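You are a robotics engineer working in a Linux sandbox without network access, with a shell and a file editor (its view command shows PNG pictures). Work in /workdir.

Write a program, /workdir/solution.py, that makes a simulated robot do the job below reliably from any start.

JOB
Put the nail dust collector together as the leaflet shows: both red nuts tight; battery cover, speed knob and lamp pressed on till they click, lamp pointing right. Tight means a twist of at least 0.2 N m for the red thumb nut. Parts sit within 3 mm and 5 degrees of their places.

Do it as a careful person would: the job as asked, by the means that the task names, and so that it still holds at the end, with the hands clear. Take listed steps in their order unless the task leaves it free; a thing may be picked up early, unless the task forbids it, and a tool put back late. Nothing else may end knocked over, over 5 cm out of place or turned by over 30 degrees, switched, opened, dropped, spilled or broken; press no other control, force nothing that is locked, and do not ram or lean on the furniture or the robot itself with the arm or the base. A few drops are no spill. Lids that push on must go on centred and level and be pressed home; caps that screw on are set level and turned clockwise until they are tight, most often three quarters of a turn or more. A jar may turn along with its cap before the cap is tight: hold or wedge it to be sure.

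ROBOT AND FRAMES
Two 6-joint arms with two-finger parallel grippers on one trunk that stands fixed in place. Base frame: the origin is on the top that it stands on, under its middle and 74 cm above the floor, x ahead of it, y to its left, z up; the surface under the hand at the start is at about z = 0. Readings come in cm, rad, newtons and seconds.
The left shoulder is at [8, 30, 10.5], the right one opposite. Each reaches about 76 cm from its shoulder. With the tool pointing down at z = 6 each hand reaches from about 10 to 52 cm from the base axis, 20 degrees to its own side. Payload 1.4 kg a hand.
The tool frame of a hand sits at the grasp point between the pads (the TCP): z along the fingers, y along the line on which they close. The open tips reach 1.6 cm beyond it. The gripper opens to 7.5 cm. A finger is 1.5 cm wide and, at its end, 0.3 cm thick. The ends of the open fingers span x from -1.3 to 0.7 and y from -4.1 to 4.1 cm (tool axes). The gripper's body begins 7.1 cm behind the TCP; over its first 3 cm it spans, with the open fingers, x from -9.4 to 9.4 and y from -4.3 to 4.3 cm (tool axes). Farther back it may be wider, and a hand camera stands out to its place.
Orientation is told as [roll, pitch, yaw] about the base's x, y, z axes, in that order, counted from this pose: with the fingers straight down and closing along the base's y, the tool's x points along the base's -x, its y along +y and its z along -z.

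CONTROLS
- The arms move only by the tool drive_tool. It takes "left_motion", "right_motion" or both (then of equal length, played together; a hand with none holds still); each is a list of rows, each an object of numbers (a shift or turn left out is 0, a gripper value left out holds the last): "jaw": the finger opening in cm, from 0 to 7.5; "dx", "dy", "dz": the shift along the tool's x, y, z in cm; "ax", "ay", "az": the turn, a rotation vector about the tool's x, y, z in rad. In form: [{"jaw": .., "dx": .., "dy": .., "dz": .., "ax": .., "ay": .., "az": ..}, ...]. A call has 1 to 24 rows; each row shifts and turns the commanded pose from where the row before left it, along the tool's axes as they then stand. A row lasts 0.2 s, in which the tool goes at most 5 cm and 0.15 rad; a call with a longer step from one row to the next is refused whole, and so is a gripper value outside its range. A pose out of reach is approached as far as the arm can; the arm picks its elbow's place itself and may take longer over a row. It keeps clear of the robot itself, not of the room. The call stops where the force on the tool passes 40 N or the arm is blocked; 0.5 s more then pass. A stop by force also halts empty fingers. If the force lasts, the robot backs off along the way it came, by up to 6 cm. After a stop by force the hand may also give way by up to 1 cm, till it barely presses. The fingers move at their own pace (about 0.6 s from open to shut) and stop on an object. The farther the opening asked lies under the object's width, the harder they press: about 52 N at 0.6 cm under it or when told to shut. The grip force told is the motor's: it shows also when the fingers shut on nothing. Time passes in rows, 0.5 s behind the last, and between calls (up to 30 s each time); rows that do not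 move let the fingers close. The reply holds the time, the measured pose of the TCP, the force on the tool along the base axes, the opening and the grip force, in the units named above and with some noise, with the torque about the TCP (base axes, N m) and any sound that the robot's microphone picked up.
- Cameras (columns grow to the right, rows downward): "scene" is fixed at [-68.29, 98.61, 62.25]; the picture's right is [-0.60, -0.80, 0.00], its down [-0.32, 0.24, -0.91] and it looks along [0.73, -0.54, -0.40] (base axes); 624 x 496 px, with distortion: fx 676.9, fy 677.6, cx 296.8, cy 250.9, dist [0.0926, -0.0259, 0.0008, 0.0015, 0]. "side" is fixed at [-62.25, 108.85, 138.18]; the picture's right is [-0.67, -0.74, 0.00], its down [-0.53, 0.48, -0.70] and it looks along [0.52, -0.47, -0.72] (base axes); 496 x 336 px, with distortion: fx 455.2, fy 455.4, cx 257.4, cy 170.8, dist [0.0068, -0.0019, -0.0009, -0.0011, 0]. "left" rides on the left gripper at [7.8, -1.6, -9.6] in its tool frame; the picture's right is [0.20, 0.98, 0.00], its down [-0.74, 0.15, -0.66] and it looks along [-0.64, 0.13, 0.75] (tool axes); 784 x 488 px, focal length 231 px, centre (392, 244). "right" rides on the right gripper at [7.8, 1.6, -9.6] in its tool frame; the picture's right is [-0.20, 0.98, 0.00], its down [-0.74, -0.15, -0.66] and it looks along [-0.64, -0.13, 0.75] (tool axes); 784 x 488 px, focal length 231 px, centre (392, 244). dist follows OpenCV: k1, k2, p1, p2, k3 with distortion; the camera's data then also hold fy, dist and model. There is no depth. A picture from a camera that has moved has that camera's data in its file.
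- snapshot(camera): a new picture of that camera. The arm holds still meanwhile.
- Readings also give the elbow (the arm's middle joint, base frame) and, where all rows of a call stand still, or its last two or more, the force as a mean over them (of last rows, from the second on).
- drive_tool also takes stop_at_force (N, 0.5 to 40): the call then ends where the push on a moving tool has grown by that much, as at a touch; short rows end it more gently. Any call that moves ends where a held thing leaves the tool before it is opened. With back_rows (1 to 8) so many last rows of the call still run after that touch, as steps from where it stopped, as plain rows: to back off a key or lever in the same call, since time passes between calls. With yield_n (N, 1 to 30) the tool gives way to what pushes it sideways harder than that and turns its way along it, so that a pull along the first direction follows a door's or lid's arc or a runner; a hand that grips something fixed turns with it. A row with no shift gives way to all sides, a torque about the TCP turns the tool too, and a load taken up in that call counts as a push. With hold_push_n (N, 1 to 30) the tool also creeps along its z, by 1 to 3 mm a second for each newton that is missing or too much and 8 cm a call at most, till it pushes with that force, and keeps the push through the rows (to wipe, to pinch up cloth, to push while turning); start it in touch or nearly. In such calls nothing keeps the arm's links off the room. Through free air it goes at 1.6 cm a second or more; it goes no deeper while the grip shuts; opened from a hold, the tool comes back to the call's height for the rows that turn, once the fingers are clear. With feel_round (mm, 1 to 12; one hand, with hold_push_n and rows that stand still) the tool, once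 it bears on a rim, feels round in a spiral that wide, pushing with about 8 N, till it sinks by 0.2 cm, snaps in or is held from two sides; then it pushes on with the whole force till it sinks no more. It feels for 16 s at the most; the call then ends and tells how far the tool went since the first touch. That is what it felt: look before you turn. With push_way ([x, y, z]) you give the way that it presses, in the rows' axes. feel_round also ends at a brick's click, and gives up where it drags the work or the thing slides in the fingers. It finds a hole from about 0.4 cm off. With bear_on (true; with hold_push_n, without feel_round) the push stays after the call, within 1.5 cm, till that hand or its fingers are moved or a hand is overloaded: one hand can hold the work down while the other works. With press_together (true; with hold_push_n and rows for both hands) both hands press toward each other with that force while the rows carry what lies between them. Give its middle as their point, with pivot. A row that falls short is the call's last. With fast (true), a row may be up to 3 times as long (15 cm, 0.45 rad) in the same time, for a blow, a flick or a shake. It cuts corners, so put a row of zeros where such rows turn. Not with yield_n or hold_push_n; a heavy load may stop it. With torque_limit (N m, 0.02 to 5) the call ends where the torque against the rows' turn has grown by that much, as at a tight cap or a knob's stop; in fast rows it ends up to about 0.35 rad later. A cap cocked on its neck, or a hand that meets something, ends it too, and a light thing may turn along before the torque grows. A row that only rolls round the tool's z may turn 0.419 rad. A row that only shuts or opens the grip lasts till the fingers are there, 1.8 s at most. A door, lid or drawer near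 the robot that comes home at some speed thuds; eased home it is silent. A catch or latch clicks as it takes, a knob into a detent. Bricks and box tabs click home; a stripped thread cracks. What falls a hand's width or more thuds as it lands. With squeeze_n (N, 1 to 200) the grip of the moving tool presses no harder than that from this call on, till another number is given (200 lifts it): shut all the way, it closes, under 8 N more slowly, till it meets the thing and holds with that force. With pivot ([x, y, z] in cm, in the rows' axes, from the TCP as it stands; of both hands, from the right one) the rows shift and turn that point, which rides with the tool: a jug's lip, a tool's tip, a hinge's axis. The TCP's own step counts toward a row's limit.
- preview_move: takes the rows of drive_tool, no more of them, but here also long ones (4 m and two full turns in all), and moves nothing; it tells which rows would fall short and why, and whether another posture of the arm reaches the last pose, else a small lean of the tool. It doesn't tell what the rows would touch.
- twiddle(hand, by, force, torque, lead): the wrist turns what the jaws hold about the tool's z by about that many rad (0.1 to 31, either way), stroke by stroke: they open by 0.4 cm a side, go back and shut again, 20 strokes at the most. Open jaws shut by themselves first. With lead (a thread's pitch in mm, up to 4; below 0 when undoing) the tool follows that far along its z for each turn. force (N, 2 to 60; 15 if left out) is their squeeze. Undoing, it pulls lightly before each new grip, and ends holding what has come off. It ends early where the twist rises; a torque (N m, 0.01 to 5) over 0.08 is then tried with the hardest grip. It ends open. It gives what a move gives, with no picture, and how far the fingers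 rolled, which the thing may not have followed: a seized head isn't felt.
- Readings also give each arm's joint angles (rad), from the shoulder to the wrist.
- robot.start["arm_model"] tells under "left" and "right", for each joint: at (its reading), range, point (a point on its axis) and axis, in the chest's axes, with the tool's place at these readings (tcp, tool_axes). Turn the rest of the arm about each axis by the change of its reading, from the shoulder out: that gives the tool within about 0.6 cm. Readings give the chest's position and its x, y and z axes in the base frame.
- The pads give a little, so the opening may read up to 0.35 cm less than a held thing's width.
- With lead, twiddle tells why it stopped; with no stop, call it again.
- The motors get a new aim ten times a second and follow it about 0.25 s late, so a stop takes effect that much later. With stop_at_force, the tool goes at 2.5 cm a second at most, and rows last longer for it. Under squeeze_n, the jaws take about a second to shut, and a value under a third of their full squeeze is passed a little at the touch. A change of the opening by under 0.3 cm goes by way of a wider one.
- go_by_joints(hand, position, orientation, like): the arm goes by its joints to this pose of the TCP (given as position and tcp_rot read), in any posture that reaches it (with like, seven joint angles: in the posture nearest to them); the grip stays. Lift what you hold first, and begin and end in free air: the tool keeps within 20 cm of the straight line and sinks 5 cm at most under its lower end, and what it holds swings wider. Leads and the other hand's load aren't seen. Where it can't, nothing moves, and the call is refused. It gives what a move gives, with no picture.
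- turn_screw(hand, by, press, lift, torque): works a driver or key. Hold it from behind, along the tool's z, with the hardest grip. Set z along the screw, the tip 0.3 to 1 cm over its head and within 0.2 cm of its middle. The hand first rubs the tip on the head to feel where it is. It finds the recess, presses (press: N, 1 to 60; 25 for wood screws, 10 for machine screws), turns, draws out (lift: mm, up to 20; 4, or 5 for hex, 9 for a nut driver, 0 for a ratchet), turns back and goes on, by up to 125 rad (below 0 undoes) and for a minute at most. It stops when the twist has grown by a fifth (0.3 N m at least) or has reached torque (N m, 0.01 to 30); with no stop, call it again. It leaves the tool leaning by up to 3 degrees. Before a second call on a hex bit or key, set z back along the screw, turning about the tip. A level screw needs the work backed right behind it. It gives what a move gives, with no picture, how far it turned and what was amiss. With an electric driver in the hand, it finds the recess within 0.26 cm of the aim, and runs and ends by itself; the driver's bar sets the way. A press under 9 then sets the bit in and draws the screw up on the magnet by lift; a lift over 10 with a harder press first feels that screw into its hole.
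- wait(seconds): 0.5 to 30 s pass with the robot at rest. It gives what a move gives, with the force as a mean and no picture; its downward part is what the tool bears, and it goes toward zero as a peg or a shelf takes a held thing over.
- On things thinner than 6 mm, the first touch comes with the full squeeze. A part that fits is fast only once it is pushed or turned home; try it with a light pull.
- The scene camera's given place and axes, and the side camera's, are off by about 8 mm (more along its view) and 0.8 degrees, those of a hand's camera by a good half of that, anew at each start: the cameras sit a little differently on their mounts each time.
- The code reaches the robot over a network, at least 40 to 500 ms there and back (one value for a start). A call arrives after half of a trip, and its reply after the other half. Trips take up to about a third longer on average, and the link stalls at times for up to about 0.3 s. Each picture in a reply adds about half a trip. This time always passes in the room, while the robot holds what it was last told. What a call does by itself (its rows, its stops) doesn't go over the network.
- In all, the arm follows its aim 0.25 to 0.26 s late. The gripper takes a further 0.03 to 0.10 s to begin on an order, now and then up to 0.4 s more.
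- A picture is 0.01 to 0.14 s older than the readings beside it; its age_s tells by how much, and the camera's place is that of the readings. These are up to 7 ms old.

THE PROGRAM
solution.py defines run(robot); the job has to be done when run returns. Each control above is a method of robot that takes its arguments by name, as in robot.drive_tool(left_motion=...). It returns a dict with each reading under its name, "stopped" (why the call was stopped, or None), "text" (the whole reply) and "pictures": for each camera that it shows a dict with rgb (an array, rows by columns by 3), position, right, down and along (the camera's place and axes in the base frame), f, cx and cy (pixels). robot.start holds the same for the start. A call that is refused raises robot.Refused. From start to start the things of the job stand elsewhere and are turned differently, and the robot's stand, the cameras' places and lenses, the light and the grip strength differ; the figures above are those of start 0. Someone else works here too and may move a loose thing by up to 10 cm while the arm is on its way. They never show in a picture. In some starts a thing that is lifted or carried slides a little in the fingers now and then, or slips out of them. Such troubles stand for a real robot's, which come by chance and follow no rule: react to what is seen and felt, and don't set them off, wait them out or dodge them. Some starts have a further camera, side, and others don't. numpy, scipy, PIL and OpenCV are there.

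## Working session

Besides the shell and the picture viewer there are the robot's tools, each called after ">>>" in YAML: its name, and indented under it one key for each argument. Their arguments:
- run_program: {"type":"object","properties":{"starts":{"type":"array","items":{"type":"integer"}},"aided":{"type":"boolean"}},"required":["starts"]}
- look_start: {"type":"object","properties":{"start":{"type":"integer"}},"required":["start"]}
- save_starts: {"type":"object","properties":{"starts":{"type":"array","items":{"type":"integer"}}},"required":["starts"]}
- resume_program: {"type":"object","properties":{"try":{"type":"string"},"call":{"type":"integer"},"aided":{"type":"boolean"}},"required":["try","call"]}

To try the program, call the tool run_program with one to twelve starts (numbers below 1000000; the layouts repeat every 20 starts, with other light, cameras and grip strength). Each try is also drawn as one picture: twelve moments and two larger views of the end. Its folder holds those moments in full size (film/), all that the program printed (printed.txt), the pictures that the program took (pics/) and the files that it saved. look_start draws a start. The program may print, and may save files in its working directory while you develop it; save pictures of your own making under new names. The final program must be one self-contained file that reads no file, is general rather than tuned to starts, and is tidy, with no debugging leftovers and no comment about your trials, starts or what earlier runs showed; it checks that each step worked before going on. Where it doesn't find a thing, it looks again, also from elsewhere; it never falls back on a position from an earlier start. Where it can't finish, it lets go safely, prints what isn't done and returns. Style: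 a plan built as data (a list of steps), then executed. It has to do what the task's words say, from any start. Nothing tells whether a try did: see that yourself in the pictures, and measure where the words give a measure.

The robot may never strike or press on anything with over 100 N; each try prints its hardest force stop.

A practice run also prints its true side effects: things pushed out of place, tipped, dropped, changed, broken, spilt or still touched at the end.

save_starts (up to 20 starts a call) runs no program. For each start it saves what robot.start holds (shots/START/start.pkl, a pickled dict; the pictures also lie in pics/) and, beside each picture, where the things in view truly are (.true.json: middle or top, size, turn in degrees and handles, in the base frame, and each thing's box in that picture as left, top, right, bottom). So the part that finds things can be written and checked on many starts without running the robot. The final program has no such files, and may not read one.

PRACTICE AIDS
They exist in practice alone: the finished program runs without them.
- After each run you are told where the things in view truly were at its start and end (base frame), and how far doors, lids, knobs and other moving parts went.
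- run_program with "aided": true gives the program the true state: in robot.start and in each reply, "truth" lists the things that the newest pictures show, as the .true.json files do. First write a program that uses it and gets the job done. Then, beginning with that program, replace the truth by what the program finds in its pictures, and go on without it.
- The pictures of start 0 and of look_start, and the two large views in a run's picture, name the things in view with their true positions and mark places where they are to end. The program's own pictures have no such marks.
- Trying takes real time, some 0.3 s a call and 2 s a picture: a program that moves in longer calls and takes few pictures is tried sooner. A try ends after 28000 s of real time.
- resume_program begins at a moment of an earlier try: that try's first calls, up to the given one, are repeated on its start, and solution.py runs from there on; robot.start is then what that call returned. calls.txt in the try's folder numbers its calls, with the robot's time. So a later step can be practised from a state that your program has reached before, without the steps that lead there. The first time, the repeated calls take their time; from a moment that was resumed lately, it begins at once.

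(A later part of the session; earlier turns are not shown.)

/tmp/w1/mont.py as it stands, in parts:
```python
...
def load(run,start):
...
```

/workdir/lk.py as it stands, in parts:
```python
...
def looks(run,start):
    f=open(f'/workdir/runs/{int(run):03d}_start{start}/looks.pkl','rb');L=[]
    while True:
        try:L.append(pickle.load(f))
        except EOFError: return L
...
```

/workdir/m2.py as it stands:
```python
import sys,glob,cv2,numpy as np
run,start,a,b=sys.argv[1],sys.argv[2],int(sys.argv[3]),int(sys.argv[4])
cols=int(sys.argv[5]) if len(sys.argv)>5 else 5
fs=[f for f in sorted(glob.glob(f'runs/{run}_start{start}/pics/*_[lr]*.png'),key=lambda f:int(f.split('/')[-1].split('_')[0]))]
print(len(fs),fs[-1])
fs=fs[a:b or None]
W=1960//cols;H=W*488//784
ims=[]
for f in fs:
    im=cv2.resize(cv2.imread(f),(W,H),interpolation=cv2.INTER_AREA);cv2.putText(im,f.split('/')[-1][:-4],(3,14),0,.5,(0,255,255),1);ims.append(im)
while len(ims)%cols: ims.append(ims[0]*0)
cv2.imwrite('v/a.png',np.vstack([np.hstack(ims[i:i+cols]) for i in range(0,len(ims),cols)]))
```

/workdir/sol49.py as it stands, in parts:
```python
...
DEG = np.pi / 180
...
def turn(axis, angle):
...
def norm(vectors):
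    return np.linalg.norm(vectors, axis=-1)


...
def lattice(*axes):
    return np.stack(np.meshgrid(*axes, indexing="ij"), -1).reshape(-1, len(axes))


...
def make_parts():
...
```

```bash
cd /workdir && cat > t71.py <<'E'
from sol49 import *
D={162:((26.1,-6.3,-16),dict(fan=(25.3,-8.7,-16),filter=(25.4,-8.8,-16),grille=(25.4,-8.8,163),brush=(40.8,-5.4),rest=(28.1,.6,163),cover=(12.1,-4.8,-16),knob=(37.7,-15.5),lamp=(16,2.5,-16))),
163:((24.6,5.3,176),dict(fan=(24.7,7.8,176),filter=(24.7,7.8,-4),grille=(24.6,7.9,-4),battery=(38.5,6.9,176),brush=(10.5,1.2),rest=(24.2,-1.8,-3),cover=(38.5,7,-4),knob=(11.1,11.7),lamp=(36.3,-1,176))),
164:((33,23.4,4),dict(fan=(33.2,20.9,-176),filter=(33.1,20.8,-176),grille=(33.2,20.8,-176),battery=(19.4,20,-176),brush=(46.4,29.4),rest=(32.4,30.6,4),cover=(19.4,20,4),knob=(47.1,18.9),lamp=(20.5,28.2,4))),
165:((35,19.7,-88),dict(fan=(32.6,19.7,-88),filter=(32.5,19.8,-88),grille=(32.5,19.7,-88),battery=(32.1,33.5,92),brush=(40.5,6.1),rest=(42.2,19.9,-88),cover=(32.1,33.5,-88),knob=(29.9,5.8),lamp=(40.3,32,-88))),
166:((31.8,21.2,-104),dict(fan=(29.4,21.9,-104),filter=(29.4,21.9,-104),grille=(29.4,21.8,-104),battery=(32.7,35.2,76),brush=(33.3,6.7),rest=(38.7,19.5,76),cover=(32.7,35.2,76),knob=(23.1,9.2),lamp=(40.2,31.7,-104))),
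167:((32.8,24.5,-91),dict(fan=(30.4,24.6,-91),filter=(30.4,24.6,-91),grille=(30.4,24.5,88),battery=(30.6,38.3,89),brush=(37.6,10.6),rest=(40,24.3,-91),cover=(30.7,38.3,-91),knob=(27,10.8),lamp=(38.7,36.5,-91))),
168:((29.3,18.6,-86),dict(fan=(26.8,18.4,-86),filter=(26.8,18.5,-86),grille=(26.9,18.5,94),battery=(25.7,32.2,-86),brush=(35.2,5.2),rest=(36.5,19.2,94),cover=(25.8,32.2,94),knob=(24.8,4.5),lamp=(34,31.2,-86))),
169:((23.8,4.2,-4),dict(fan=(23.7,1.7,175),filter=(23.7,1.6,-4),grille=(23.6,1.8,176),battery=(9.8,2.7,-4),brush=(38.1,8.2),rest=(24.4,11.4,-4),cover=(9.9,2.7,-4),knob=(37.2,-2.3),lamp=(12.1,10.7,-4))),
170:((26.4,-18,-76),dict(fan=(23.9,-18.6,-76),filter=(23.9,-18.6,-76),grille=(23.9,-18.6,103),battery=(20.6,-5.1,-77),brush=(34.5,-30.2),rest=(33.3,-16.2,104),cover=(20.7,-5.1,-77),knob=(24.3,-32.7),lamp=(29,-4.8,-76))),
171:((36.3,-7,-95),dict(fan=(33.8,-6.8,85),filter=(33.8,-6.7,85),grille=(33.7,-6.9,85),battery=(35,7,85),brush=(39.9,-21.3),rest=(43.4,-7.7,85),cover=(35,7,-95),knob=(29.5,-20.2),lamp=(42.9,4.6,-96))),
172:((25.6,-5.5,-161),dict(fan=(24.7,-3.1,-161),filter=(24.7,-3.2,-161),grille=(24.7,-3.1,-161),battery=(37.8,1.4,-161),brush=(14.1,-14.6),rest=(27.9,-12.3,19),cover=(37.8,1.4,-161),knob=(10.7,-4.7),lamp=(38.9,-6.8,-161))),
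173:((30.9,-20.5,-90),dict(fan=(28.4,-20.5,-90),filter=(28.5,-20.6,90),grille=(28.4,-20.4,-90),battery=(28.5,-6.7,90),brush=(35.8,-34.3),rest=(38.1,-20.5,90),cover=(28.5,-6.7,-90),knob=(25.4,-34.3),lamp=(36.6,-8.4,-91)))}
S={p.name.split()[-1]:p.seat[:2,3] for p in make_parts()}
for s,(h,P) in D.items():
    o={k:(norm(turn(Z,-h[2]*DEG)[:2,:2]@(np.array(p[:2])-h[:2])-S[k]-[1.66*(k=='lamp'),0]),abs((p[2]-h[2]+(m:=180 if k=='lamp' else 90))%(2*m)-m) if len(p)>2 else 0) for k,p in P.items()}
    k=max(o,key=lambda k:o[k][0]);print(s,k,round(10*o[k][0],1),'mm',max(v[1] for v in o.values()),'deg')
E
python t71.py; python m2.py 049 169 58 88 6
```

```text
162 brush 2.3 mm 1 deg
163 knob 2.6 mm 1 deg
164 lamp 1.8 mm 0 deg
165 battery 2.5 mm 0 deg
166 lamp 2.4 mm 0 deg
167 brush 1.9 mm 1 deg
168 lamp 2.5 mm 0 deg
169 brush 3.4 mm 1 deg
170 battery 2.7 mm 1 deg
171 brush 3.0 mm 1 deg
172 knob 2.4 mm 0 deg
173 lamp 1.9 mm 1 deg
142 runs/049_start169/pics/728_right.png
```

View /workdir/v/a.png

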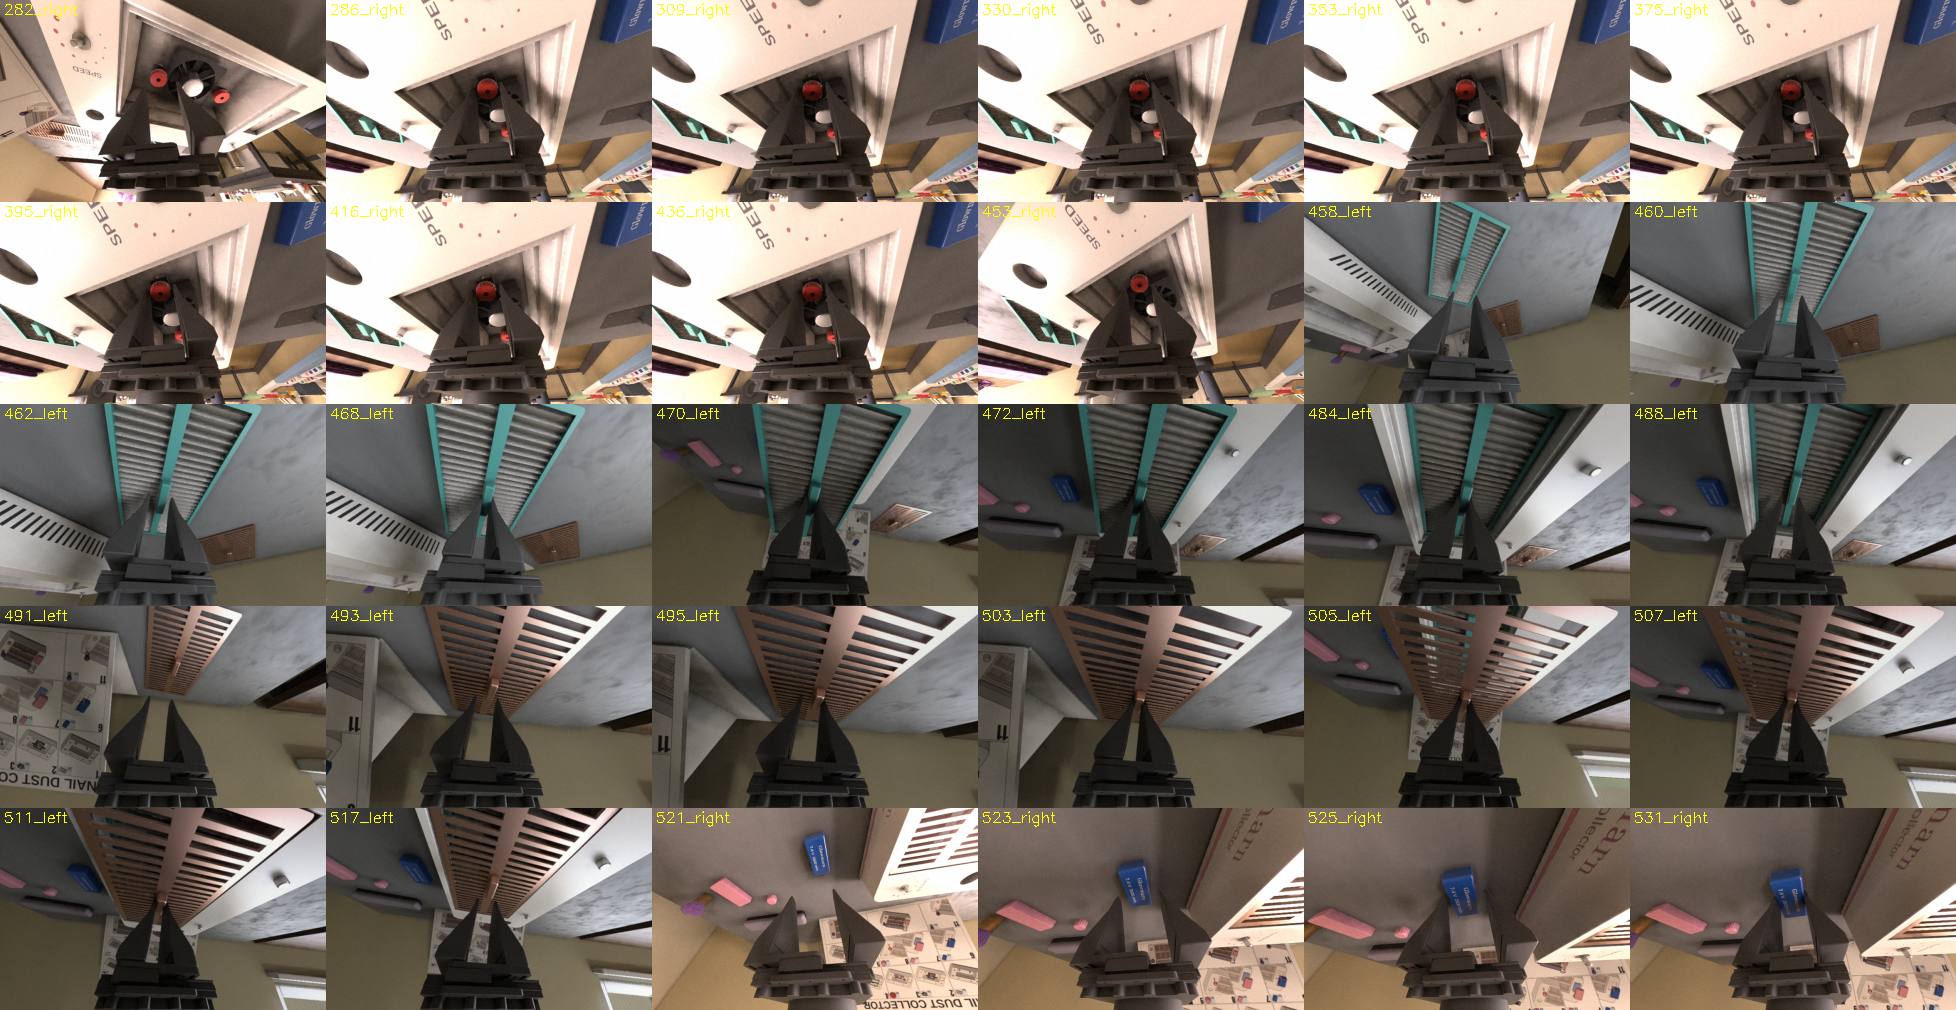

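```bash
cd /workdir && cat >> t71.py <<'E'
print('housing pose refitted within its rounding, from the other parts')
for s,(h,P) in D.items():
    def res(d): return {k:turn(Z,-(h[2]+d[2])*DEG)[:2,:2]@(np.array(p[:2])-h[:2]-d[:2])-S[k]-[1.66*(k=='lamp'),0] for k,p in P.items()}
    G=lattice(np.linspace(-.05,.05,5),np.linspace(-.05,.05,5),np.linspace(-.5,.5,11))
    d=min(G,key=lambda d:sum(v@v for k,v in res(d).items() if k!='brush'));r=res(d)
    k=max(r,key=lambda k:norm(r[k]));print(s,k,round(10*norm(r[k]),1),'brush',np.round(10*r['brush'],1))
E
python t71.py | tail -13; grep -n "BRUSH_HOLE" src/c_shapes.py; sed -n '/def brush_shape/,/^$/p' src/c_shapes.py; python m2.py 049 169 46 58 4; grep -n "" runs/049_start169/calls.txt | sed -n 212,240p | cut -d: -f2 | tr '\n' ';'
```

```text
housing pose refitted within its rounding, from the other parts
162 brush 2.7 brush [2.3 1.4]
163 knob 2.0 brush [1.4 0.9]
164 brush 2.4 brush [1.8 1.6]
165 brush 2.4 brush [1.4 2. ]
166 lamp 2.0 brush [1.  0.4]
167 knob 2.3 brush [1.6 1.2]
168 brush 2.1 brush [ 2.  -0.7]
169 brush 3.3 brush [3.2 1. ]
170 lamp 2.1 brush [1.8 0.8]
171 brush 2.9 brush [ 2.9 -0.1]
172 knob 2.0 brush [ 1.8 -0.2]
173 knob 2.0 brush [ 1.6 -0.2]
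138:BRUSH_HOLE = (13.65, 4.94)
145:    shape.loop(ring(1.9, 3.53, 0, DECK, BAY)).loop(ring(1.28, 1.28, 1.28, DECK, BRUSH_HOLE))
def brush_shape():
    shape = Shape().body(lathe((1.18, 0), (1.18, 3.36)))
    shape.body(lathe((1.18, 3.36), (1.53, 4.6), (1.77, 5.3), (1.8, 5.8), (1.62, 6.2), (1.1, 6.59), (0.2, 6.77)), foot=0)
    return shape.paint("purple", (-0.7, 0.7), (-0.7, 0.7), 5.6)

142 runs/049_start169/pics/728_right.png
212 403.1 s drive_tool;213 403.1 s snapshot;214 405.0 s drive_tool;215 405.1 s snapshot;216 406.2 s drive_tool;217 407.0 s drive_tool;218 407.8 s drive_tool;219 408.8 s drive_tool;220 410.9 s drive_tool;221 411.7 s drive_tool;222 416.1 s drive_tool;223 425.0 s drive_tool;224 426.6 s drive_tool;225 426.6 s snapshot;226 428.9 s drive_tool;227 429.0 s snapshot;228 430.3 s drive_tool;229 431.1 s drive_tool;230 431.9 s drive_tool;231 432.7 s drive_tool;232 433.5 s drive_tool;233 434.2 s drive_tool;234 435.1 s drive_tool;235 436.4 s drive_tool;236 436.5 s snapshot;237 439.4 s drive_tool;238 441.6 s drive_tool;239 442.4 s drive_tool;240 443.2 s drive_tool;
```

View /workdir/v/a.png

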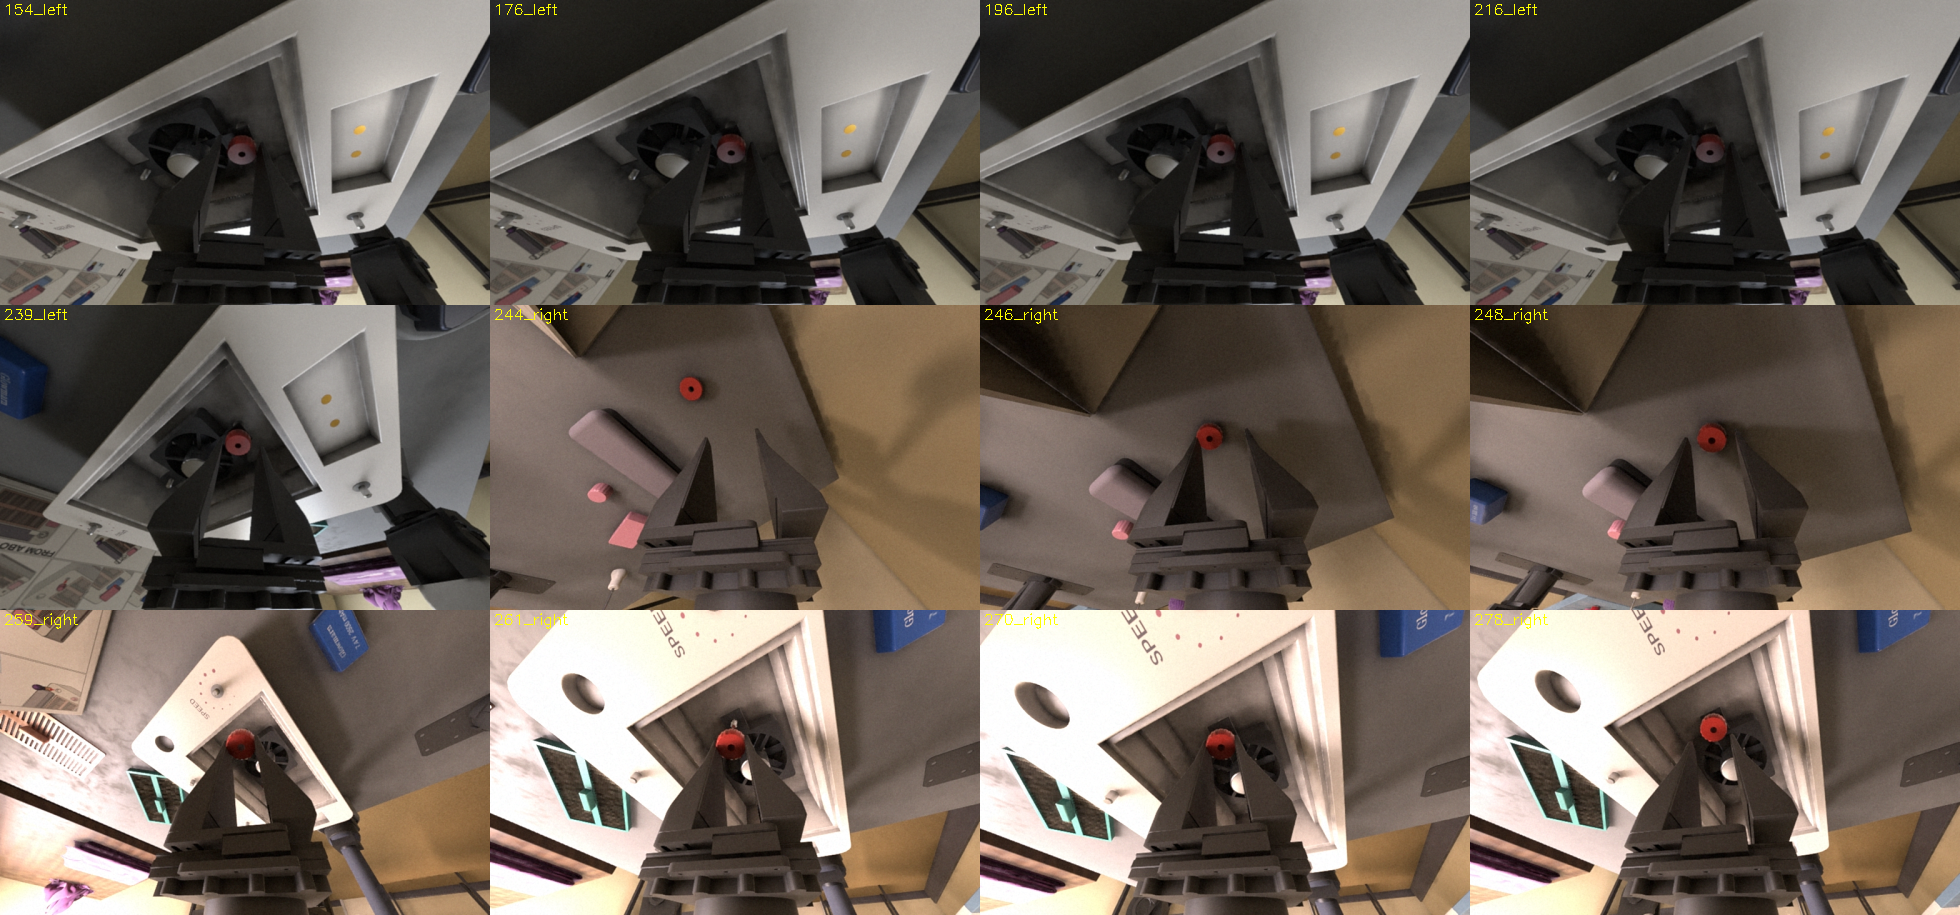

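```bash
cd /workdir && sed -n 128,160p src/c_shapes.py; cat > t72.py <<'E'
import pickle,glob,collections,numpy as np
from sol49 import *
np.set_printoptions(precision=2,suppress=True,linewidth=200)
def loads(p):
    f=open(p,'rb')
    while 1:
        try: yield pickle.load(f)
        except EOFError: return
S={p.name.split()[-1]:p.seat[:2,3] for p in make_parts()};S['pack']=S['battery'];S['unit']=S['fan']
sizes=collections.defaultdict(collections.Counter);R=collections.defaultdict(list)
for d in sorted(glob.glob('runs/03[13]_*')+glob.glob('runs/041_*')):
    L=list(loads(d+'/looks.pkl'));T={}
    for l in L[-4:]:
        for t in l['truth'] or []: T[t['name'].split()[-1]]=t
    if 'housing' not in T: continue
    h=T['housing']
    for k,t in T.items():
        if k in S or k=='housing': sizes[k][tuple(t['size'])]+=1
        if k in S:
            r=turn(Z,-h['yaw']*DEG)[:2,:2]@(np.array(t['centre'])-h['centre'])[:2]
            if k=='nut': r[0]=abs(r[0])
            R[k].append(np.r_[r,t['tilt']])
for k in sizes: print(k,sizes[k].most_common(3))
for k,r in R.items():
    r=np.array(r);print(k,len(r),'model',S[k],'true mean',np.median(r,0),'sd',r.std(0),'max',abs(r-np.median(r,0)).max(0))
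E
python t72.py
```

```text
    return np.sqrt(np.maximum((offsets ** 2).sum(1) - 2 * along * reached + reached ** 2, 0))


DECK = 8.54
WELL = (0, -2.475)
STUDS = ((-5.94, -2.475), (5.94, -2.475))
BAY = (-13.65, -2.475)
SHAFT = (13.65, -5.44)
REST_PINS = ((-6.93, 7.12), (6.93, 7.12))
LAMP_PIN = (-13.65, 5.55)
BRUSH_HOLE = (13.65, 4.94)
FLOOR, BOSS_TOP, STUD_TOP, LEDGE, BAY_FLOOR, REBATE = 0.9, 3.02, 4.58, 5.2, 7.52, 7.93


def housing_shape():
    shape = Shape(0.5).body(box(16.6, 10.06, 0, DECK, 1.74), foot=0.1, solid=False)
    shape.loop(ring(10.7, 6.75, 0, DECK, WELL)).loop(ring(10.2, 6.26, 0, REBATE, WELL), 0.5)
    shape.loop(ring(1.9, 3.53, 0, DECK, BAY)).loop(ring(1.28, 1.28, 1.28, DECK, BRUSH_HOLE))
    for side in (-1, 1):
        shape.solid(box(3.18, 10.03, 0, REBATE, 1.7, (side * 13.4, 0)))
        shape.solid(box(2.85, 10.03, 0, DECK, 1.7, (side * 13.74, 0)))
        shape.solid(box(10.24, 0.29, 0, LEDGE, at=(0, WELL[1] + side * 6.06)))
    shape.solid(box(14, 2.8, 0, DECK, at=(0, 7.24))).solid(box(14, 0.32, 0, DECK, at=(0, -9.71)))
    shape.solid(box(14, 3.11, 0, REBATE, at=(0, 6.92))).solid(box(14, 0.63, 0, REBATE, at=(0, -9.39)))
    pins = [(at, 0.39, DECK, DECK + 0.81) for at in REST_PINS] + [(at, 0.29, DECK, DECK + 1) for at in (SHAFT, LAMP_PIN)]
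    pins += [(at, 0.7, FLOOR, BOSS_TOP) for at in STUDS] + [(at, 0.26, BOSS_TOP, STUD_TOP) for at in STUDS]
    for at, radius, bottom, top in pins:
        shape.body(lathe((radius, bottom), (radius, top), at=at), 0.3, foot=0)
    for at in (SHAFT, LAMP_PIN):
        shape.loop(ring(0.7, 0.7, 0.7, DECK + 0.03, at))
    return shape.paint("white", (-13, 13), (-8, 2, 8), DECK).paint("white", (-4, 4), (7,), DECK)


housing [((33.2, 20.0, 9.6), 36)]
unit [((14.2, 8.8, 4.0), 36)]
filter [((20.4, 12.4, 2.5), 36)]
grille [((21.4, 13.4, 1.8), 36)]
pack [((3.6, 7.0, 2.3), 36)]
brush [((3.6, 3.6, 6.8), 36)]
rest [((22.2, 4.8, 3.4), 36)]
nut [((2.6, 2.6, 1.6), 36)]
cover [((4.4, 7.7, 1.7), 36)]
knob [((2.6, 2.6, 1.7), 36)]
lamp [((6.7, 3.4, 9.8), 36)]
unit 36 model [ 0.   -2.48] true mean [ 0.  -2.5  0. ] sd [0.07 0.06 0.  ] max [0.15 0.16 0.  ]
filter 36 model [ 0.   -2.48] true mean [ 0.03 -2.5   0.  ] sd [0.08 0.07 0.  ] max [0.15 0.19 0.  ]
grille 36 model [ 0.   -2.48] true mean [ 0.02 -2.5   0.  ] sd [0.09 0.08 0.  ] max [0.2  0.18 0.  ]
pack 36 model [-13.65  -2.48] true mean [-13.8   -2.51   0.  ] sd [0.06 0.07 0.  ] max [0.13 0.14 0.  ]
brush 36 model [13.65  4.94] true mean [13.78  5.02  0.  ] sd [0.11 0.18 3.78] max [ 0.54  0.92 23.  ]
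rest 36 model [0.   7.12] true mean [-0.    7.21  0.  ] sd [0.07 0.06 0.  ] max [0.17 0.11 0.  ]
nut 36 model [ 5.94 -2.48] true mean [ 6.  -2.5  0. ] sd [0.04 0.06 0.  ] max [0.09 0.12 0.  ]
cover 36 model [-13.65  -2.48] true mean [-13.8   -2.52   0.  ] sd [0.04 0.07 0.  ] max [0.08 0.18 0.  ]
knob 36 model [13.65 -5.44] true mean [13.8 -5.5  0. ] sd [0.05 0.08 0.  ] max [0.1  0.15 0.  ]
lamp 36 model [-13.65   5.55] true mean [-12.14   5.59   0.  ] sd [0.05 0.06 0.  ] max [0.11 0.13 0.  ]
```

```bash
cd /workdir && sed -i 's/^S={.*/S=dict(fan=(0,-2.5),filter=(0,-2.5),grille=(0,-2.5),battery=(-13.8,-2.5),cover=(-13.8,-2.5),brush=(13.8,5),rest=(0,7.2),knob=(13.8,-5.5),lamp=(-13.8,5.6))/' t71.py && python t71.py | head -12; md5sum solution.py sol49.py runs/049_start173/solution.py; grep -n "#" solution.py | grep -v -- "-----"; grep -n "open(\|pickle\|truth\|DEV\|self.last\|imwrite" solution.py; sed -n 1,30p solution.py
```

```text
162 knob 1.9 mm 1 deg
163 grille 2.0 mm 1 deg
164 filter 1.3 mm 0 deg
165 filter 1.9 mm 0 deg
166 brush 1.0 mm 0 deg
167 cover 1.6 mm 1 deg
168 battery 1.4 mm 0 deg
169 brush 1.9 mm 1 deg
170 cover 1.3 mm 1 deg
171 brush 2.1 mm 1 deg
172 brush 1.4 mm 0 deg
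173 filter 1.4 mm 1 deg
223d5b4b34769c6a0bfbd655966f8c94  solution.py
223d5b4b34769c6a0bfbd655966f8c94  sol49.py
223d5b4b34769c6a0bfbd655966f8c94  runs/049_start173/solution.py
390:# A finger's corners at its tip and at four levels behind that.
395:# Balls (x, y, z, radius) that cover the links, by their place in the chain.
406:# Errors of such an arm, typical and their deviation: the joints' zeros, their sag per N m and
407:# their play (degrees); then the twists of the foot, of five links and of the tool (cm, degrees).
553:# A colour is (lightness over the table's, red over green, blue over green) as logarithms: middle, leeway.
1171:SMALL = 2.5  # A leaning hand's camera tells the distance of a part under this radius poorly.
1382:BEARING = 17  # Newtons; a reading over this is more than the joints' friction.
1525:    # Looking
1629:    # Moving
1648:    # Handling
1840:    # The kinds of step
412:ERROR_DEVIATIONS = ERROR_UNITS * np.ravel(
819:        doubts = [np.diag(ERROR_DEVIATIONS ** 2)] * len(arms) + [np.eye(6)] * len(things)
"""Puts the nail dust collector together with two arms and their hand cameras.

The hand cameras survey the table, which also calibrates the arms. Each part is then
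fetched, lined up with its place by eye, seated by feel and checked in a new picture.
Lengths are in cm and angles in rad; a pose is a 4 x 4 matrix, a twist is (shift, turn).
"""
import itertools
import re
from contextlib import suppress
from copy import copy
from dataclasses import dataclass, replace
from functools import reduce

import cv2
import numpy as np
from scipy.linalg import block_diag
from scipy.sparse import csr_matrix
from scipy.sparse.csgraph import dijkstra
from scipy.spatial import ConvexHull, KDTree
from scipy.spatial.transform import Rotation

DEG = np.pi / 180
X, Y, Z = 0, 1, 2


class Trouble(Exception):
    """Something did not work as intended."""


# ---------------------------------------------------------------- geometry
```

View /workdir/runs/049_start171/film.png

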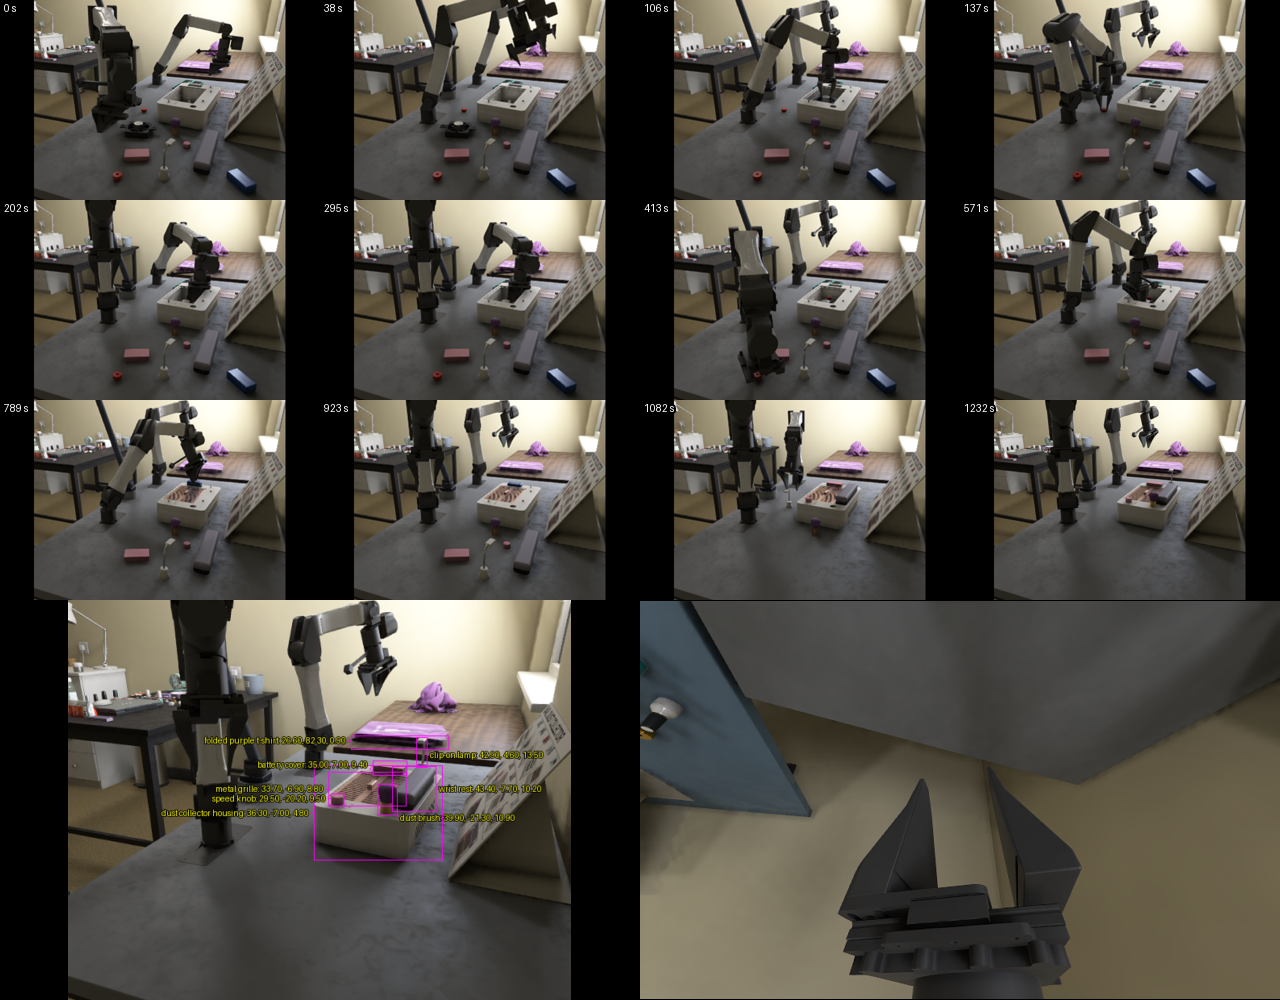

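>>> run_program:
  starts: [174,175,176,177,178,179,180,181]

```text
start 174: the program ran to its end; ended at 1047 s after 623 calls; force stops 0; side effects: none; picture: runs/050_start174/film.png
truly, at the start (base frame, cm): dust collector housing middle [23.9, 12.5, 4.8], turned 89.0 degrees; fan unit middle [16.4, -11.9, 2.0], turned 175.0 degrees; pleated filter middle [22.9, 44.1, 1.3], turned -29.0 degrees; metal grille middle [49.2, 57.4, 0.9], turned 180.0 degrees; battery pack middle [18.2, -23.5, 1.2], turned -149.0 degrees; dust brush middle [39.2, 16.0, 3.4], turned -153.0 degrees; wrist rest middle [55.1, -14.4, 1.7], turned -99.0 degrees; red thumb nut middle [40.6, 24.6, 0.8], turned -178.0 degrees; red thumb nut middle [46.2, 28.1, 0.8], turned 59.0 degrees; battery cover middle [34.8, -14.7, 0.9], turned -108.0 degrees; speed knob middle [46.7, -6.2, 0.9], turned 163.0 degrees; clip-on lamp middle [46.2, -19.9, 4.9], turned -105.0 degrees; dust collector leaflet middle [62.1, 20.0, 13.3], turned -90.0 degrees
truly, at the end (base frame, cm): dust collector housing middle [23.9, 12.4, 4.8], turned 89.0 degrees; fan unit middle [26.4, 12.4, 2.9], turned -91.0 degrees; pleated filter middle [26.3, 12.5, 6.5], turned -91.0 degrees; metal grille middle [26.4, 12.4, 8.8], turned 89.0 degrees; battery pack middle [26.3, -1.3, 8.7], turned -91.0 degrees; dust brush middle [19.1, 26.2, 10.9], turned -154.0 degrees; wrist rest middle [16.7, 12.5, 10.2], turned -91.0 degrees; red thumb nut middle [26.4, 6.4, 4.1], turned 135.0 degrees; battery cover middle [26.3, -1.4, 9.4], turned -91.0 degrees; speed knob middle [29.6, 26.2, 9.5], turned -46.0 degrees; clip-on lamp middle [18.2, 0.3, 13.5], turned 89.0 degrees; sealed white polish bottle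 middle [-17.4, -46.3, 2.9], turned -158.0 degrees; sealed teal polish bottle middle [-17.4, -39.3, 3.6], turned -169.0 degrees
place fan: the fan is not where it should be
The dust collector is put together.

start 175: the program ran to its end; ended at 1214 s after 786 calls; force stops 0; side effects: none; picture: runs/050_start175/film.png
truly, at the start (base frame, cm): dust collector housing middle [26.1, 5.3, 4.8], turned 163.0 degrees; fan unit middle [18.7, -43.9, 2.0], turned -132.0 degrees; pleated filter middle [24.3, 37.6, 1.3], turned 174.0 degrees; metal grille middle [48.3, 30.8, 0.9], turned -174.0 degrees; battery pack middle [16.5, -23.4, 1.2], turned -142.0 degrees; dust brush middle [40.0, -16.6, 3.4], turned -159.0 degrees; wrist rest middle [56.5, -33.7, 1.7], turned -172.0 degrees; red thumb nut middle [35.2, -22.5, 0.8], turned 73.0 degrees; red thumb nut middle [46.7, -20.7, 0.8], turned 103.0 degrees; battery cover middle [38.7, -35.0, 0.9], turned -100.0 degrees; speed knob middle [32.0, -28.5, 0.9], turned -119.0 degrees; clip-on lamp middle [58.3, -49.4, 4.9], turned -61.0 degrees; dust collector leaflet middle [62.4, -2.2, 13.3], turned -87.0 degrees
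truly, at the end (base frame, cm): dust collector housing middle [26.2, 5.4, 4.8], turned 163.0 degrees; fan unit middle [27.0, 7.7, 2.9], turned 163.0 degrees; pleated filter middle [26.9, 7.7, 6.5], turned 163.0 degrees; metal grille middle [27.0, 7.7, 8.8], turned 163.0 degrees; battery pack middle [40.2, 3.8, 8.7], turned -17.0 degrees; dust brush middle [11.5, 4.6, 10.9], turned -56.0 degrees; wrist rest middle [24.2, -1.5, 10.2], turned 163.0 degrees; red thumb nut middle [32.7, 6.0, 4.1], turned -119.0 degrees; red thumb nut middle [21.2, 9.5, 4.1], turned 133.0 degrees; battery cover middle [40.2, 3.7, 9.4], turned -17.0 degrees; speed knob middle [14.6, 14.6, 9.5], turned -31.0 degrees; clip-on lamp middle [36.2, -3.5, 13.5], turned 163.0 degrees
place wrist rest: the wrist rest is not where it should be
The dust collector is put together.

start 176: the program ran to its end; ended at 1145 s after 722 calls; force stops 0; side effects: none; picture: runs/050_start176/film.png
truly, at the start (base frame, cm): dust collector housing middle [32.5, 21.5, 4.8], turned -90.0 degrees; fan unit middle [30.4, -4.9, 2.0], turned -88.0 degrees; pleated filter middle [19.0, 51.2, 1.3], turned 36.0 degrees; metal grille middle [45.2, 54.8, 0.9], turned -93.0 degrees; battery pack middle [19.5, -24.3, 1.2], turned -81.0 degrees; dust brush middle [16.0, -11.1, 3.4], turned 101.0 degrees; wrist rest middle [57.2, -17.8, 1.7], turned -61.0 degrees; red thumb nut middle [25.1, -18.0, 0.8], turned -164.0 degrees; red thumb nut middle [47.0, 10.7, 0.8], turned -150.0 degrees; battery cover middle [43.6, -18.4, 0.9], turned -54.0 degrees; speed knob middle [41.4, -4.6, 0.9], turned 86.0 degrees; clip-on lamp middle [28.8, -30.5, 4.9], turned -27.0 degrees; dust collector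 leaflet middle [62.1, 20.0, 13.3], turned -90.0 degrees
truly, at the end (base frame, cm): dust collector housing middle [32.4, 21.6, 4.8], turned -90.0 degrees; fan unit middle [29.9, 21.6, 2.9], turned -90.0 degrees; pleated filter middle [29.9, 21.7, 6.5], turned -90.0 degrees; metal grille middle [29.9, 21.5, 8.8], turned 90.0 degrees; battery pack middle [29.9, 35.5, 8.7], turned -90.0 degrees; dust brush middle [37.4, 7.9, 10.9], turned 101.0 degrees; wrist rest middle [39.6, 21.6, 10.2], turned -90.0 degrees; red thumb nut middle [29.9, 27.6, 4.1], turned 123.0 degrees; battery cover middle [29.9, 35.4, 9.4], turned 90.0 degrees; speed knob middle [26.9, 7.8, 9.5], turned 177.0 degrees; clip-on lamp middle [38.0, 33.8, 13.5], turned -91.0 degrees; sealed white polish bottle middle [-17.4, -46.3, 2.9], turned -158.0 degrees; sealed teal polish bottle middle [-17.4, -39.3, 3.6], turned -169.0 degrees; sealed red polish bottle middle [-17.4, -32.3, 3.6], turned -180.0 degrees
The dust collector is put together.

start 177: the program ran to its end; ended at 1118 s after 660 calls; force stops 0; side effects: none; picture: runs/050_start177/film.png
truly, at the start (base frame, cm): dust collector housing middle [35.4, 20.4, 4.8], turned 80.0 degrees; fan unit middle [13.1, -7.0, 2.0], turned 90.0 degrees; pleated filter middle [9.0, 53.2, 1.3], turned -54.0 degrees; metal grille middle [43.8, 56.7, 0.9], turned -81.0 degrees; battery pack middle [28.3, -28.0, 1.2], turned 151.0 degrees; dust brush middle [59.7, -4.4, 3.4], turned 57.0 degrees; wrist rest middle [49.3, -11.5, 1.7], turned -90.0 degrees; red thumb nut middle [11.3, -19.4, 0.8], turned 66.0 degrees; red thumb nut middle [19.7, 22.6, 0.8], turned -176.0 degrees; battery cover middle [39.3, -19.5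, 0.9], turned -15.0 degrees; speed knob middle [33.7, -5.9, 0.9], turned 171.0 degrees; clip-on lamp middle [53.9, -28.3, 4.9], turned -82.0 degrees; dust collector leaflet middle [61.5, 21.8, 13.3], turned -90.0 degrees
truly, at the end (base frame, cm): dust collector housing middle [35.4, 20.4, 4.8], turned 80.0 degrees; fan unit middle [37.8, 20.0, 2.9], turned 80.0 degrees; pleated filter middle [37.8, 19.9, 6.5], turned -100.0 degrees; metal grille middle [37.8, 20.1, 8.8], turned -100.0 degrees; battery pack middle [35.4, 6.5, 8.7], turned -100.0 degrees; dust brush middle [32.8, 34.8, 10.9], turned -163.0 degrees; wrist rest middle [28.3, 21.7, 10.2], turned -100.0 degrees; red thumb nut middle [36.8, 14.1, 4.1], turned 115.0 degrees; red thumb nut middle [38.8, 25.9, 4.1], turned -76.0 degrees; battery cover middle [35.5, 6.4, 9.4], turned 80.0 degrees; speed knob middle [43.1, 33.1, 9.5], turned -138.0 degrees; clip-on lamp middle [27.8, 9.4, 13.5], turned 80.0 degrees; sealed white polish bottle middle [-17.4, -46.3, 2.9], turned -158.0 degrees; sealed teal polish bottle middle [-17.4, -39.3, 3.6], turned -169.0 degrees
The dust collector is put together.

start 178: the program ran to its end; ended at 1230 s after 660 calls; force stops 0; side effects: none; picture: runs/050_start178/film.png
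truly, at the start (base frame, cm): dust collector housing middle [27.5, 0.3, 4.8], turned 160.0 degrees; fan unit middle [19.6, -27.4, 2.0], turned -104.0 degrees; pleated filter middle [24.8, 26.8, 1.3], turned -163.0 degrees; metal grille middle [51.2, 34.0, 0.9], turned -8.0 degrees; battery pack middle [17.0, -42.9, 1.2], turned 100.0 degrees; dust brush middle [33.6, -26.0, 3.4], turned -28.0 degrees; wrist rest middle [59.0, -36.7, 1.7], turned -121.0 degrees; red thumb nut middle [34.9, -48.0, 0.8], turned -50.0 degrees; red thumb nut middle [45.7, -23.2, 0.8], turned -1.0 degrees; battery cover middle [43.0, -39.7, 0.9], turned 100.0 degrees; speed knob middle [30.2, -35.9, 0.9], turned 21.0 degrees; clip-on lamp middle [44.0, -53.7, 4.9], turned -99.0 degrees; dust collector leaflet middle [61.5, -0.3, 13.3], turned -93.0 degrees; sealed red polish bottle middle [-17.4, -52.3, 3.6], turned -180.0 degrees; sealed teal polish bottle middle [-17.4, -59.3, 3.6], turned -169.0 degrees; sealed white polish bottle middle [-17.4, -66.3, 2.9], turned -158.0 degrees
truly, at the end (base frame, cm): dust collector housing middle [27.5, 0.3, 4.8], turned 160.0 degrees; fan unit middle [28.3, 2.6, 2.9], turned -20.0 degrees; pleated filter middle [28.3, 2.7, 6.5], turned 160.0 degrees; metal grille middle [28.3, 2.7, 8.8], turned -20.0 degrees; battery pack middle [41.3, -2.0, 8.7], turned 160.0 degrees; dust brush middle [12.9, 0.2, 10.9], turned 86.0 degrees; wrist rest middle [25.1, -6.5, 10.2], turned 160.0 degrees; red thumb nut middle [22.8, 4.7, 4.1], turned 79.0 degrees; red thumb nut middle [34.0, 0.6, 4.1], turned 25.0 degrees; battery cover middle [41.4, -2.0, 9.4], turned 160.0 degrees; speed knob middle [16.4, 10.2, 9.5], turned -133.0 degrees; clip-on lamp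 middle [37.1, -9.1, 13.5], turned 160.0 degrees; sealed red polish bottle middle [-17.4, -52.3, 3.6], turned -180.0 degrees; sealed teal polish bottle middle [-17.4, -59.3, 3.6], turned -169.0 degrees
place grille: the grille is not where it should be
place wrist rest: the right arm was held up (it lags behind)
The dust collector is put together.

start 179: the program ran to its end; ended at 1251 s after 646 calls; force stops 0; side effects: none; picture: runs/050_start179/film.png
truly, at the start (base frame, cm): dust collector housing middle [27.3, -14.8, 4.8], turned 179.0 degrees; fan unit middle [19.7, -48.4, 2.0], turned 102.0 degrees; pleated filter middle [21.6, 12.3, 1.3], turned 122.0 degrees; metal grille middle [49.9, 17.9, 0.9], turned -179.0 degrees; battery pack middle [21.9, -66.0, 1.2], turned -5.0 degrees; dust brush middle [31.3, -48.4, 3.4], turned -52.0 degrees; wrist rest middle [39.9, -72.8, 1.7], turned 13.0 degrees; red thumb nut middle [59.6, -54.3, 0.8], turned -133.0 degrees; red thumb nut middle [37.9, -35.2, 0.8], turned 161.0 degrees; battery cover middle [34.3, -58.2, 0.9], turned -88.0 degrees; speed knob middle [46.7, -45.4, 0.9], turned 105.0 degrees; clip-on lamp middle [50.5, -53.9, 4.9], turned 129.0 degrees
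truly, at the end (base frame, cm): dust collector housing middle [27.3, -14.8, 4.8], turned 179.0 degrees; fan unit middle [27.3, -12.2, 2.9], turned 179.0 degrees; pleated filter middle [27.2, -12.2, 6.5], turned -1.0 degrees; metal grille middle [27.3, -12.3, 8.8], turned 179.0 degrees; battery pack middle [41.2, -12.5, 8.7], turned 179.0 degrees; dust brush middle [13.4, -19.5, 10.9], turned 36.0 degrees; wrist rest middle [27.1, -21.9, 10.2], turned -1.0 degrees; red thumb nut middle [21.3, -12.2, 4.1], turned 163.0 degrees; red thumb nut middle [33.3, -12.4, 4.1], turned -138.0 degrees; battery cover middle [41.1, -12.5, 9.4], turned -1.0 degrees; speed knob middle [13.6, -9.0, 9.5], turned 103.0 degrees; clip-on lamp middle [39.3, -20.6, 13.5], turned 179.0 degrees; folded purple t-shirt middle [26.6, 72.3, 0.9], turned -91.0 degrees
The dust collector is put together.

start 180: the program ran to its end; ended at 1178 s after 733 calls; force stops 0; side effects: none; picture: runs/050_start180/film.png
truly, at the start (base frame, cm): dust collector housing middle [29.5, 27.4, 4.8], turned 85.0 degrees; fan unit middle [16.3, 0.2, 2.0], turned 140.0 degrees; pleated filter middle [19.4, 57.0, 1.3], turned -152.0 degrees; metal grille middle [49.1, 60.6, 0.9], turned 158.0 degrees; battery pack middle [39.6, -6.0, 1.2], turned -130.0 degrees; dust brush middle [7.6, -14.9, 3.4], turned -162.0 degrees; wrist rest middle [58.2, -13.6, 1.7], turned -165.0 degrees; red thumb nut middle [38.5, -33.2, 0.8], turned 54.0 degrees; red thumb nut middle [28.1, -22.3, 0.8], turned 95.0 degrees; battery cover middle [38.4, -16.9, 0.9], turned -79.0 degrees; speed knob middle [30.1, 5.4, 0.9], turned 180.0 degrees; clip-on lamp middle [24.9, -14.6, 4.9], turned -42.0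 degrees; dust collector leaflet middle [57.6, 19.5, 13.3], turned -82.0 degrees
truly, at the end (base frame, cm): dust collector housing middle [29.6, 27.3, 4.8], turned 85.0 degrees; fan unit middle [32.0, 27.0, 2.9], turned -96.0 degrees; pleated filter middle [32.1, 27.2, 6.5], turned 85.0 degrees; metal grille middle [32.0, 27.0, 8.8], turned 85.0 degrees; battery pack middle [30.8, 13.4, 8.7], turned -95.0 degrees; dust brush middle [25.9, 41.4, 10.9], turned -17.0 degrees; wrist rest middle [22.4, 27.9, 10.2], turned -96.0 degrees; red thumb nut middle [31.5, 21.1, 4.1], turned 137.0 degrees; red thumb nut middle [32.6, 33.1, 4.1], turned -124.0 degrees; battery cover middle [30.8, 13.3, 9.4], turned 85.0 degrees; speed knob middle [36.3, 40.5, 9.5], turned -111.0 degrees; clip-on lamp middle [22.9, 15.7, 13.5], turned 84.0 degrees; sealed white polish bottle middle [-17.4, -46.3, 2.9], turned -158.0 degrees; sealed teal polish bottle middle [-17.4, -39.3, 3.6], turned -169.0 degrees
place fan: the fan is not where it should be
The dust collector is put together.

start 181: the program ran to its end; ended at 1272 s after 722 calls; force stops 0; side effects: none; picture: runs/050_start181/film.png
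truly, at the start (base frame, cm): dust collector housing middle [37.7, 23.0, 4.8], turned -86.0 degrees; fan unit middle [21.2, -11.6, 2.0], turned -168.0 degrees; pleated filter middle [20.7, 50.1, 1.3], turned -177.0 degrees; metal grille middle [51.4, 56.1, 0.9], turned -38.0 degrees; battery pack middle [22.2, -25.7, 1.2], turned -78.0 degrees; dust brush middle [51.5, -33.1, 3.4], turned -72.0 degrees; wrist rest middle [49.3, -11.5, 1.7], turned -90.0 degrees; red thumb nut middle [14.1, 14.0, 0.8], turned -74.0 degrees; red thumb nut middle [65.1, -7.3, 0.8], turned -32.0 degrees; battery cover middle [37.4, -12.3, 0.9], turned 75.0 degrees; speed knob middle [36.6, -1.4, 0.9], turned -129.0 degrees; clip-on lamp middle [43.7, -26.9, 4.9], turned -12.0 degrees; dust collector leaflet middle [63.1, 18.8, 13.3], turned -90.0 degrees
truly, at the end (base frame, cm): dust collector housing middle [37.6, 23.1, 4.8], turned -86.0 degrees; fan unit middle [35.2, 23.0, 2.9], turned -86.0 degrees; pleated filter middle [35.2, 22.9, 6.5], turned 94.0 degrees; metal grille middle [35.2, 22.9, 8.8], turned -86.0 degrees; battery pack middle [34.1, 36.7, 8.7], turned 94.0 degrees; dust brush middle [43.6, 9.7, 10.9], turned -22.0 degrees; wrist rest middle [44.8, 23.7, 10.2], turned 94.0 degrees; red thumb nut middle [34.7, 28.9, 4.1], turned -55.0 degrees; battery cover middle [34.1, 36.7, 9.4], turned 94.0 degrees; speed knob middle [33.2, 9.0, 9.5], turned -141.0 degrees; clip-on lamp middle [42.3, 35.7, 13.5], turned -86.0 degrees; sealed teal polish bottle middle [-17.4, -39.3, 3.6], turned -169.0 degrees
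place second nut: the second nut is not where it should be
The dust collector is put together.
```

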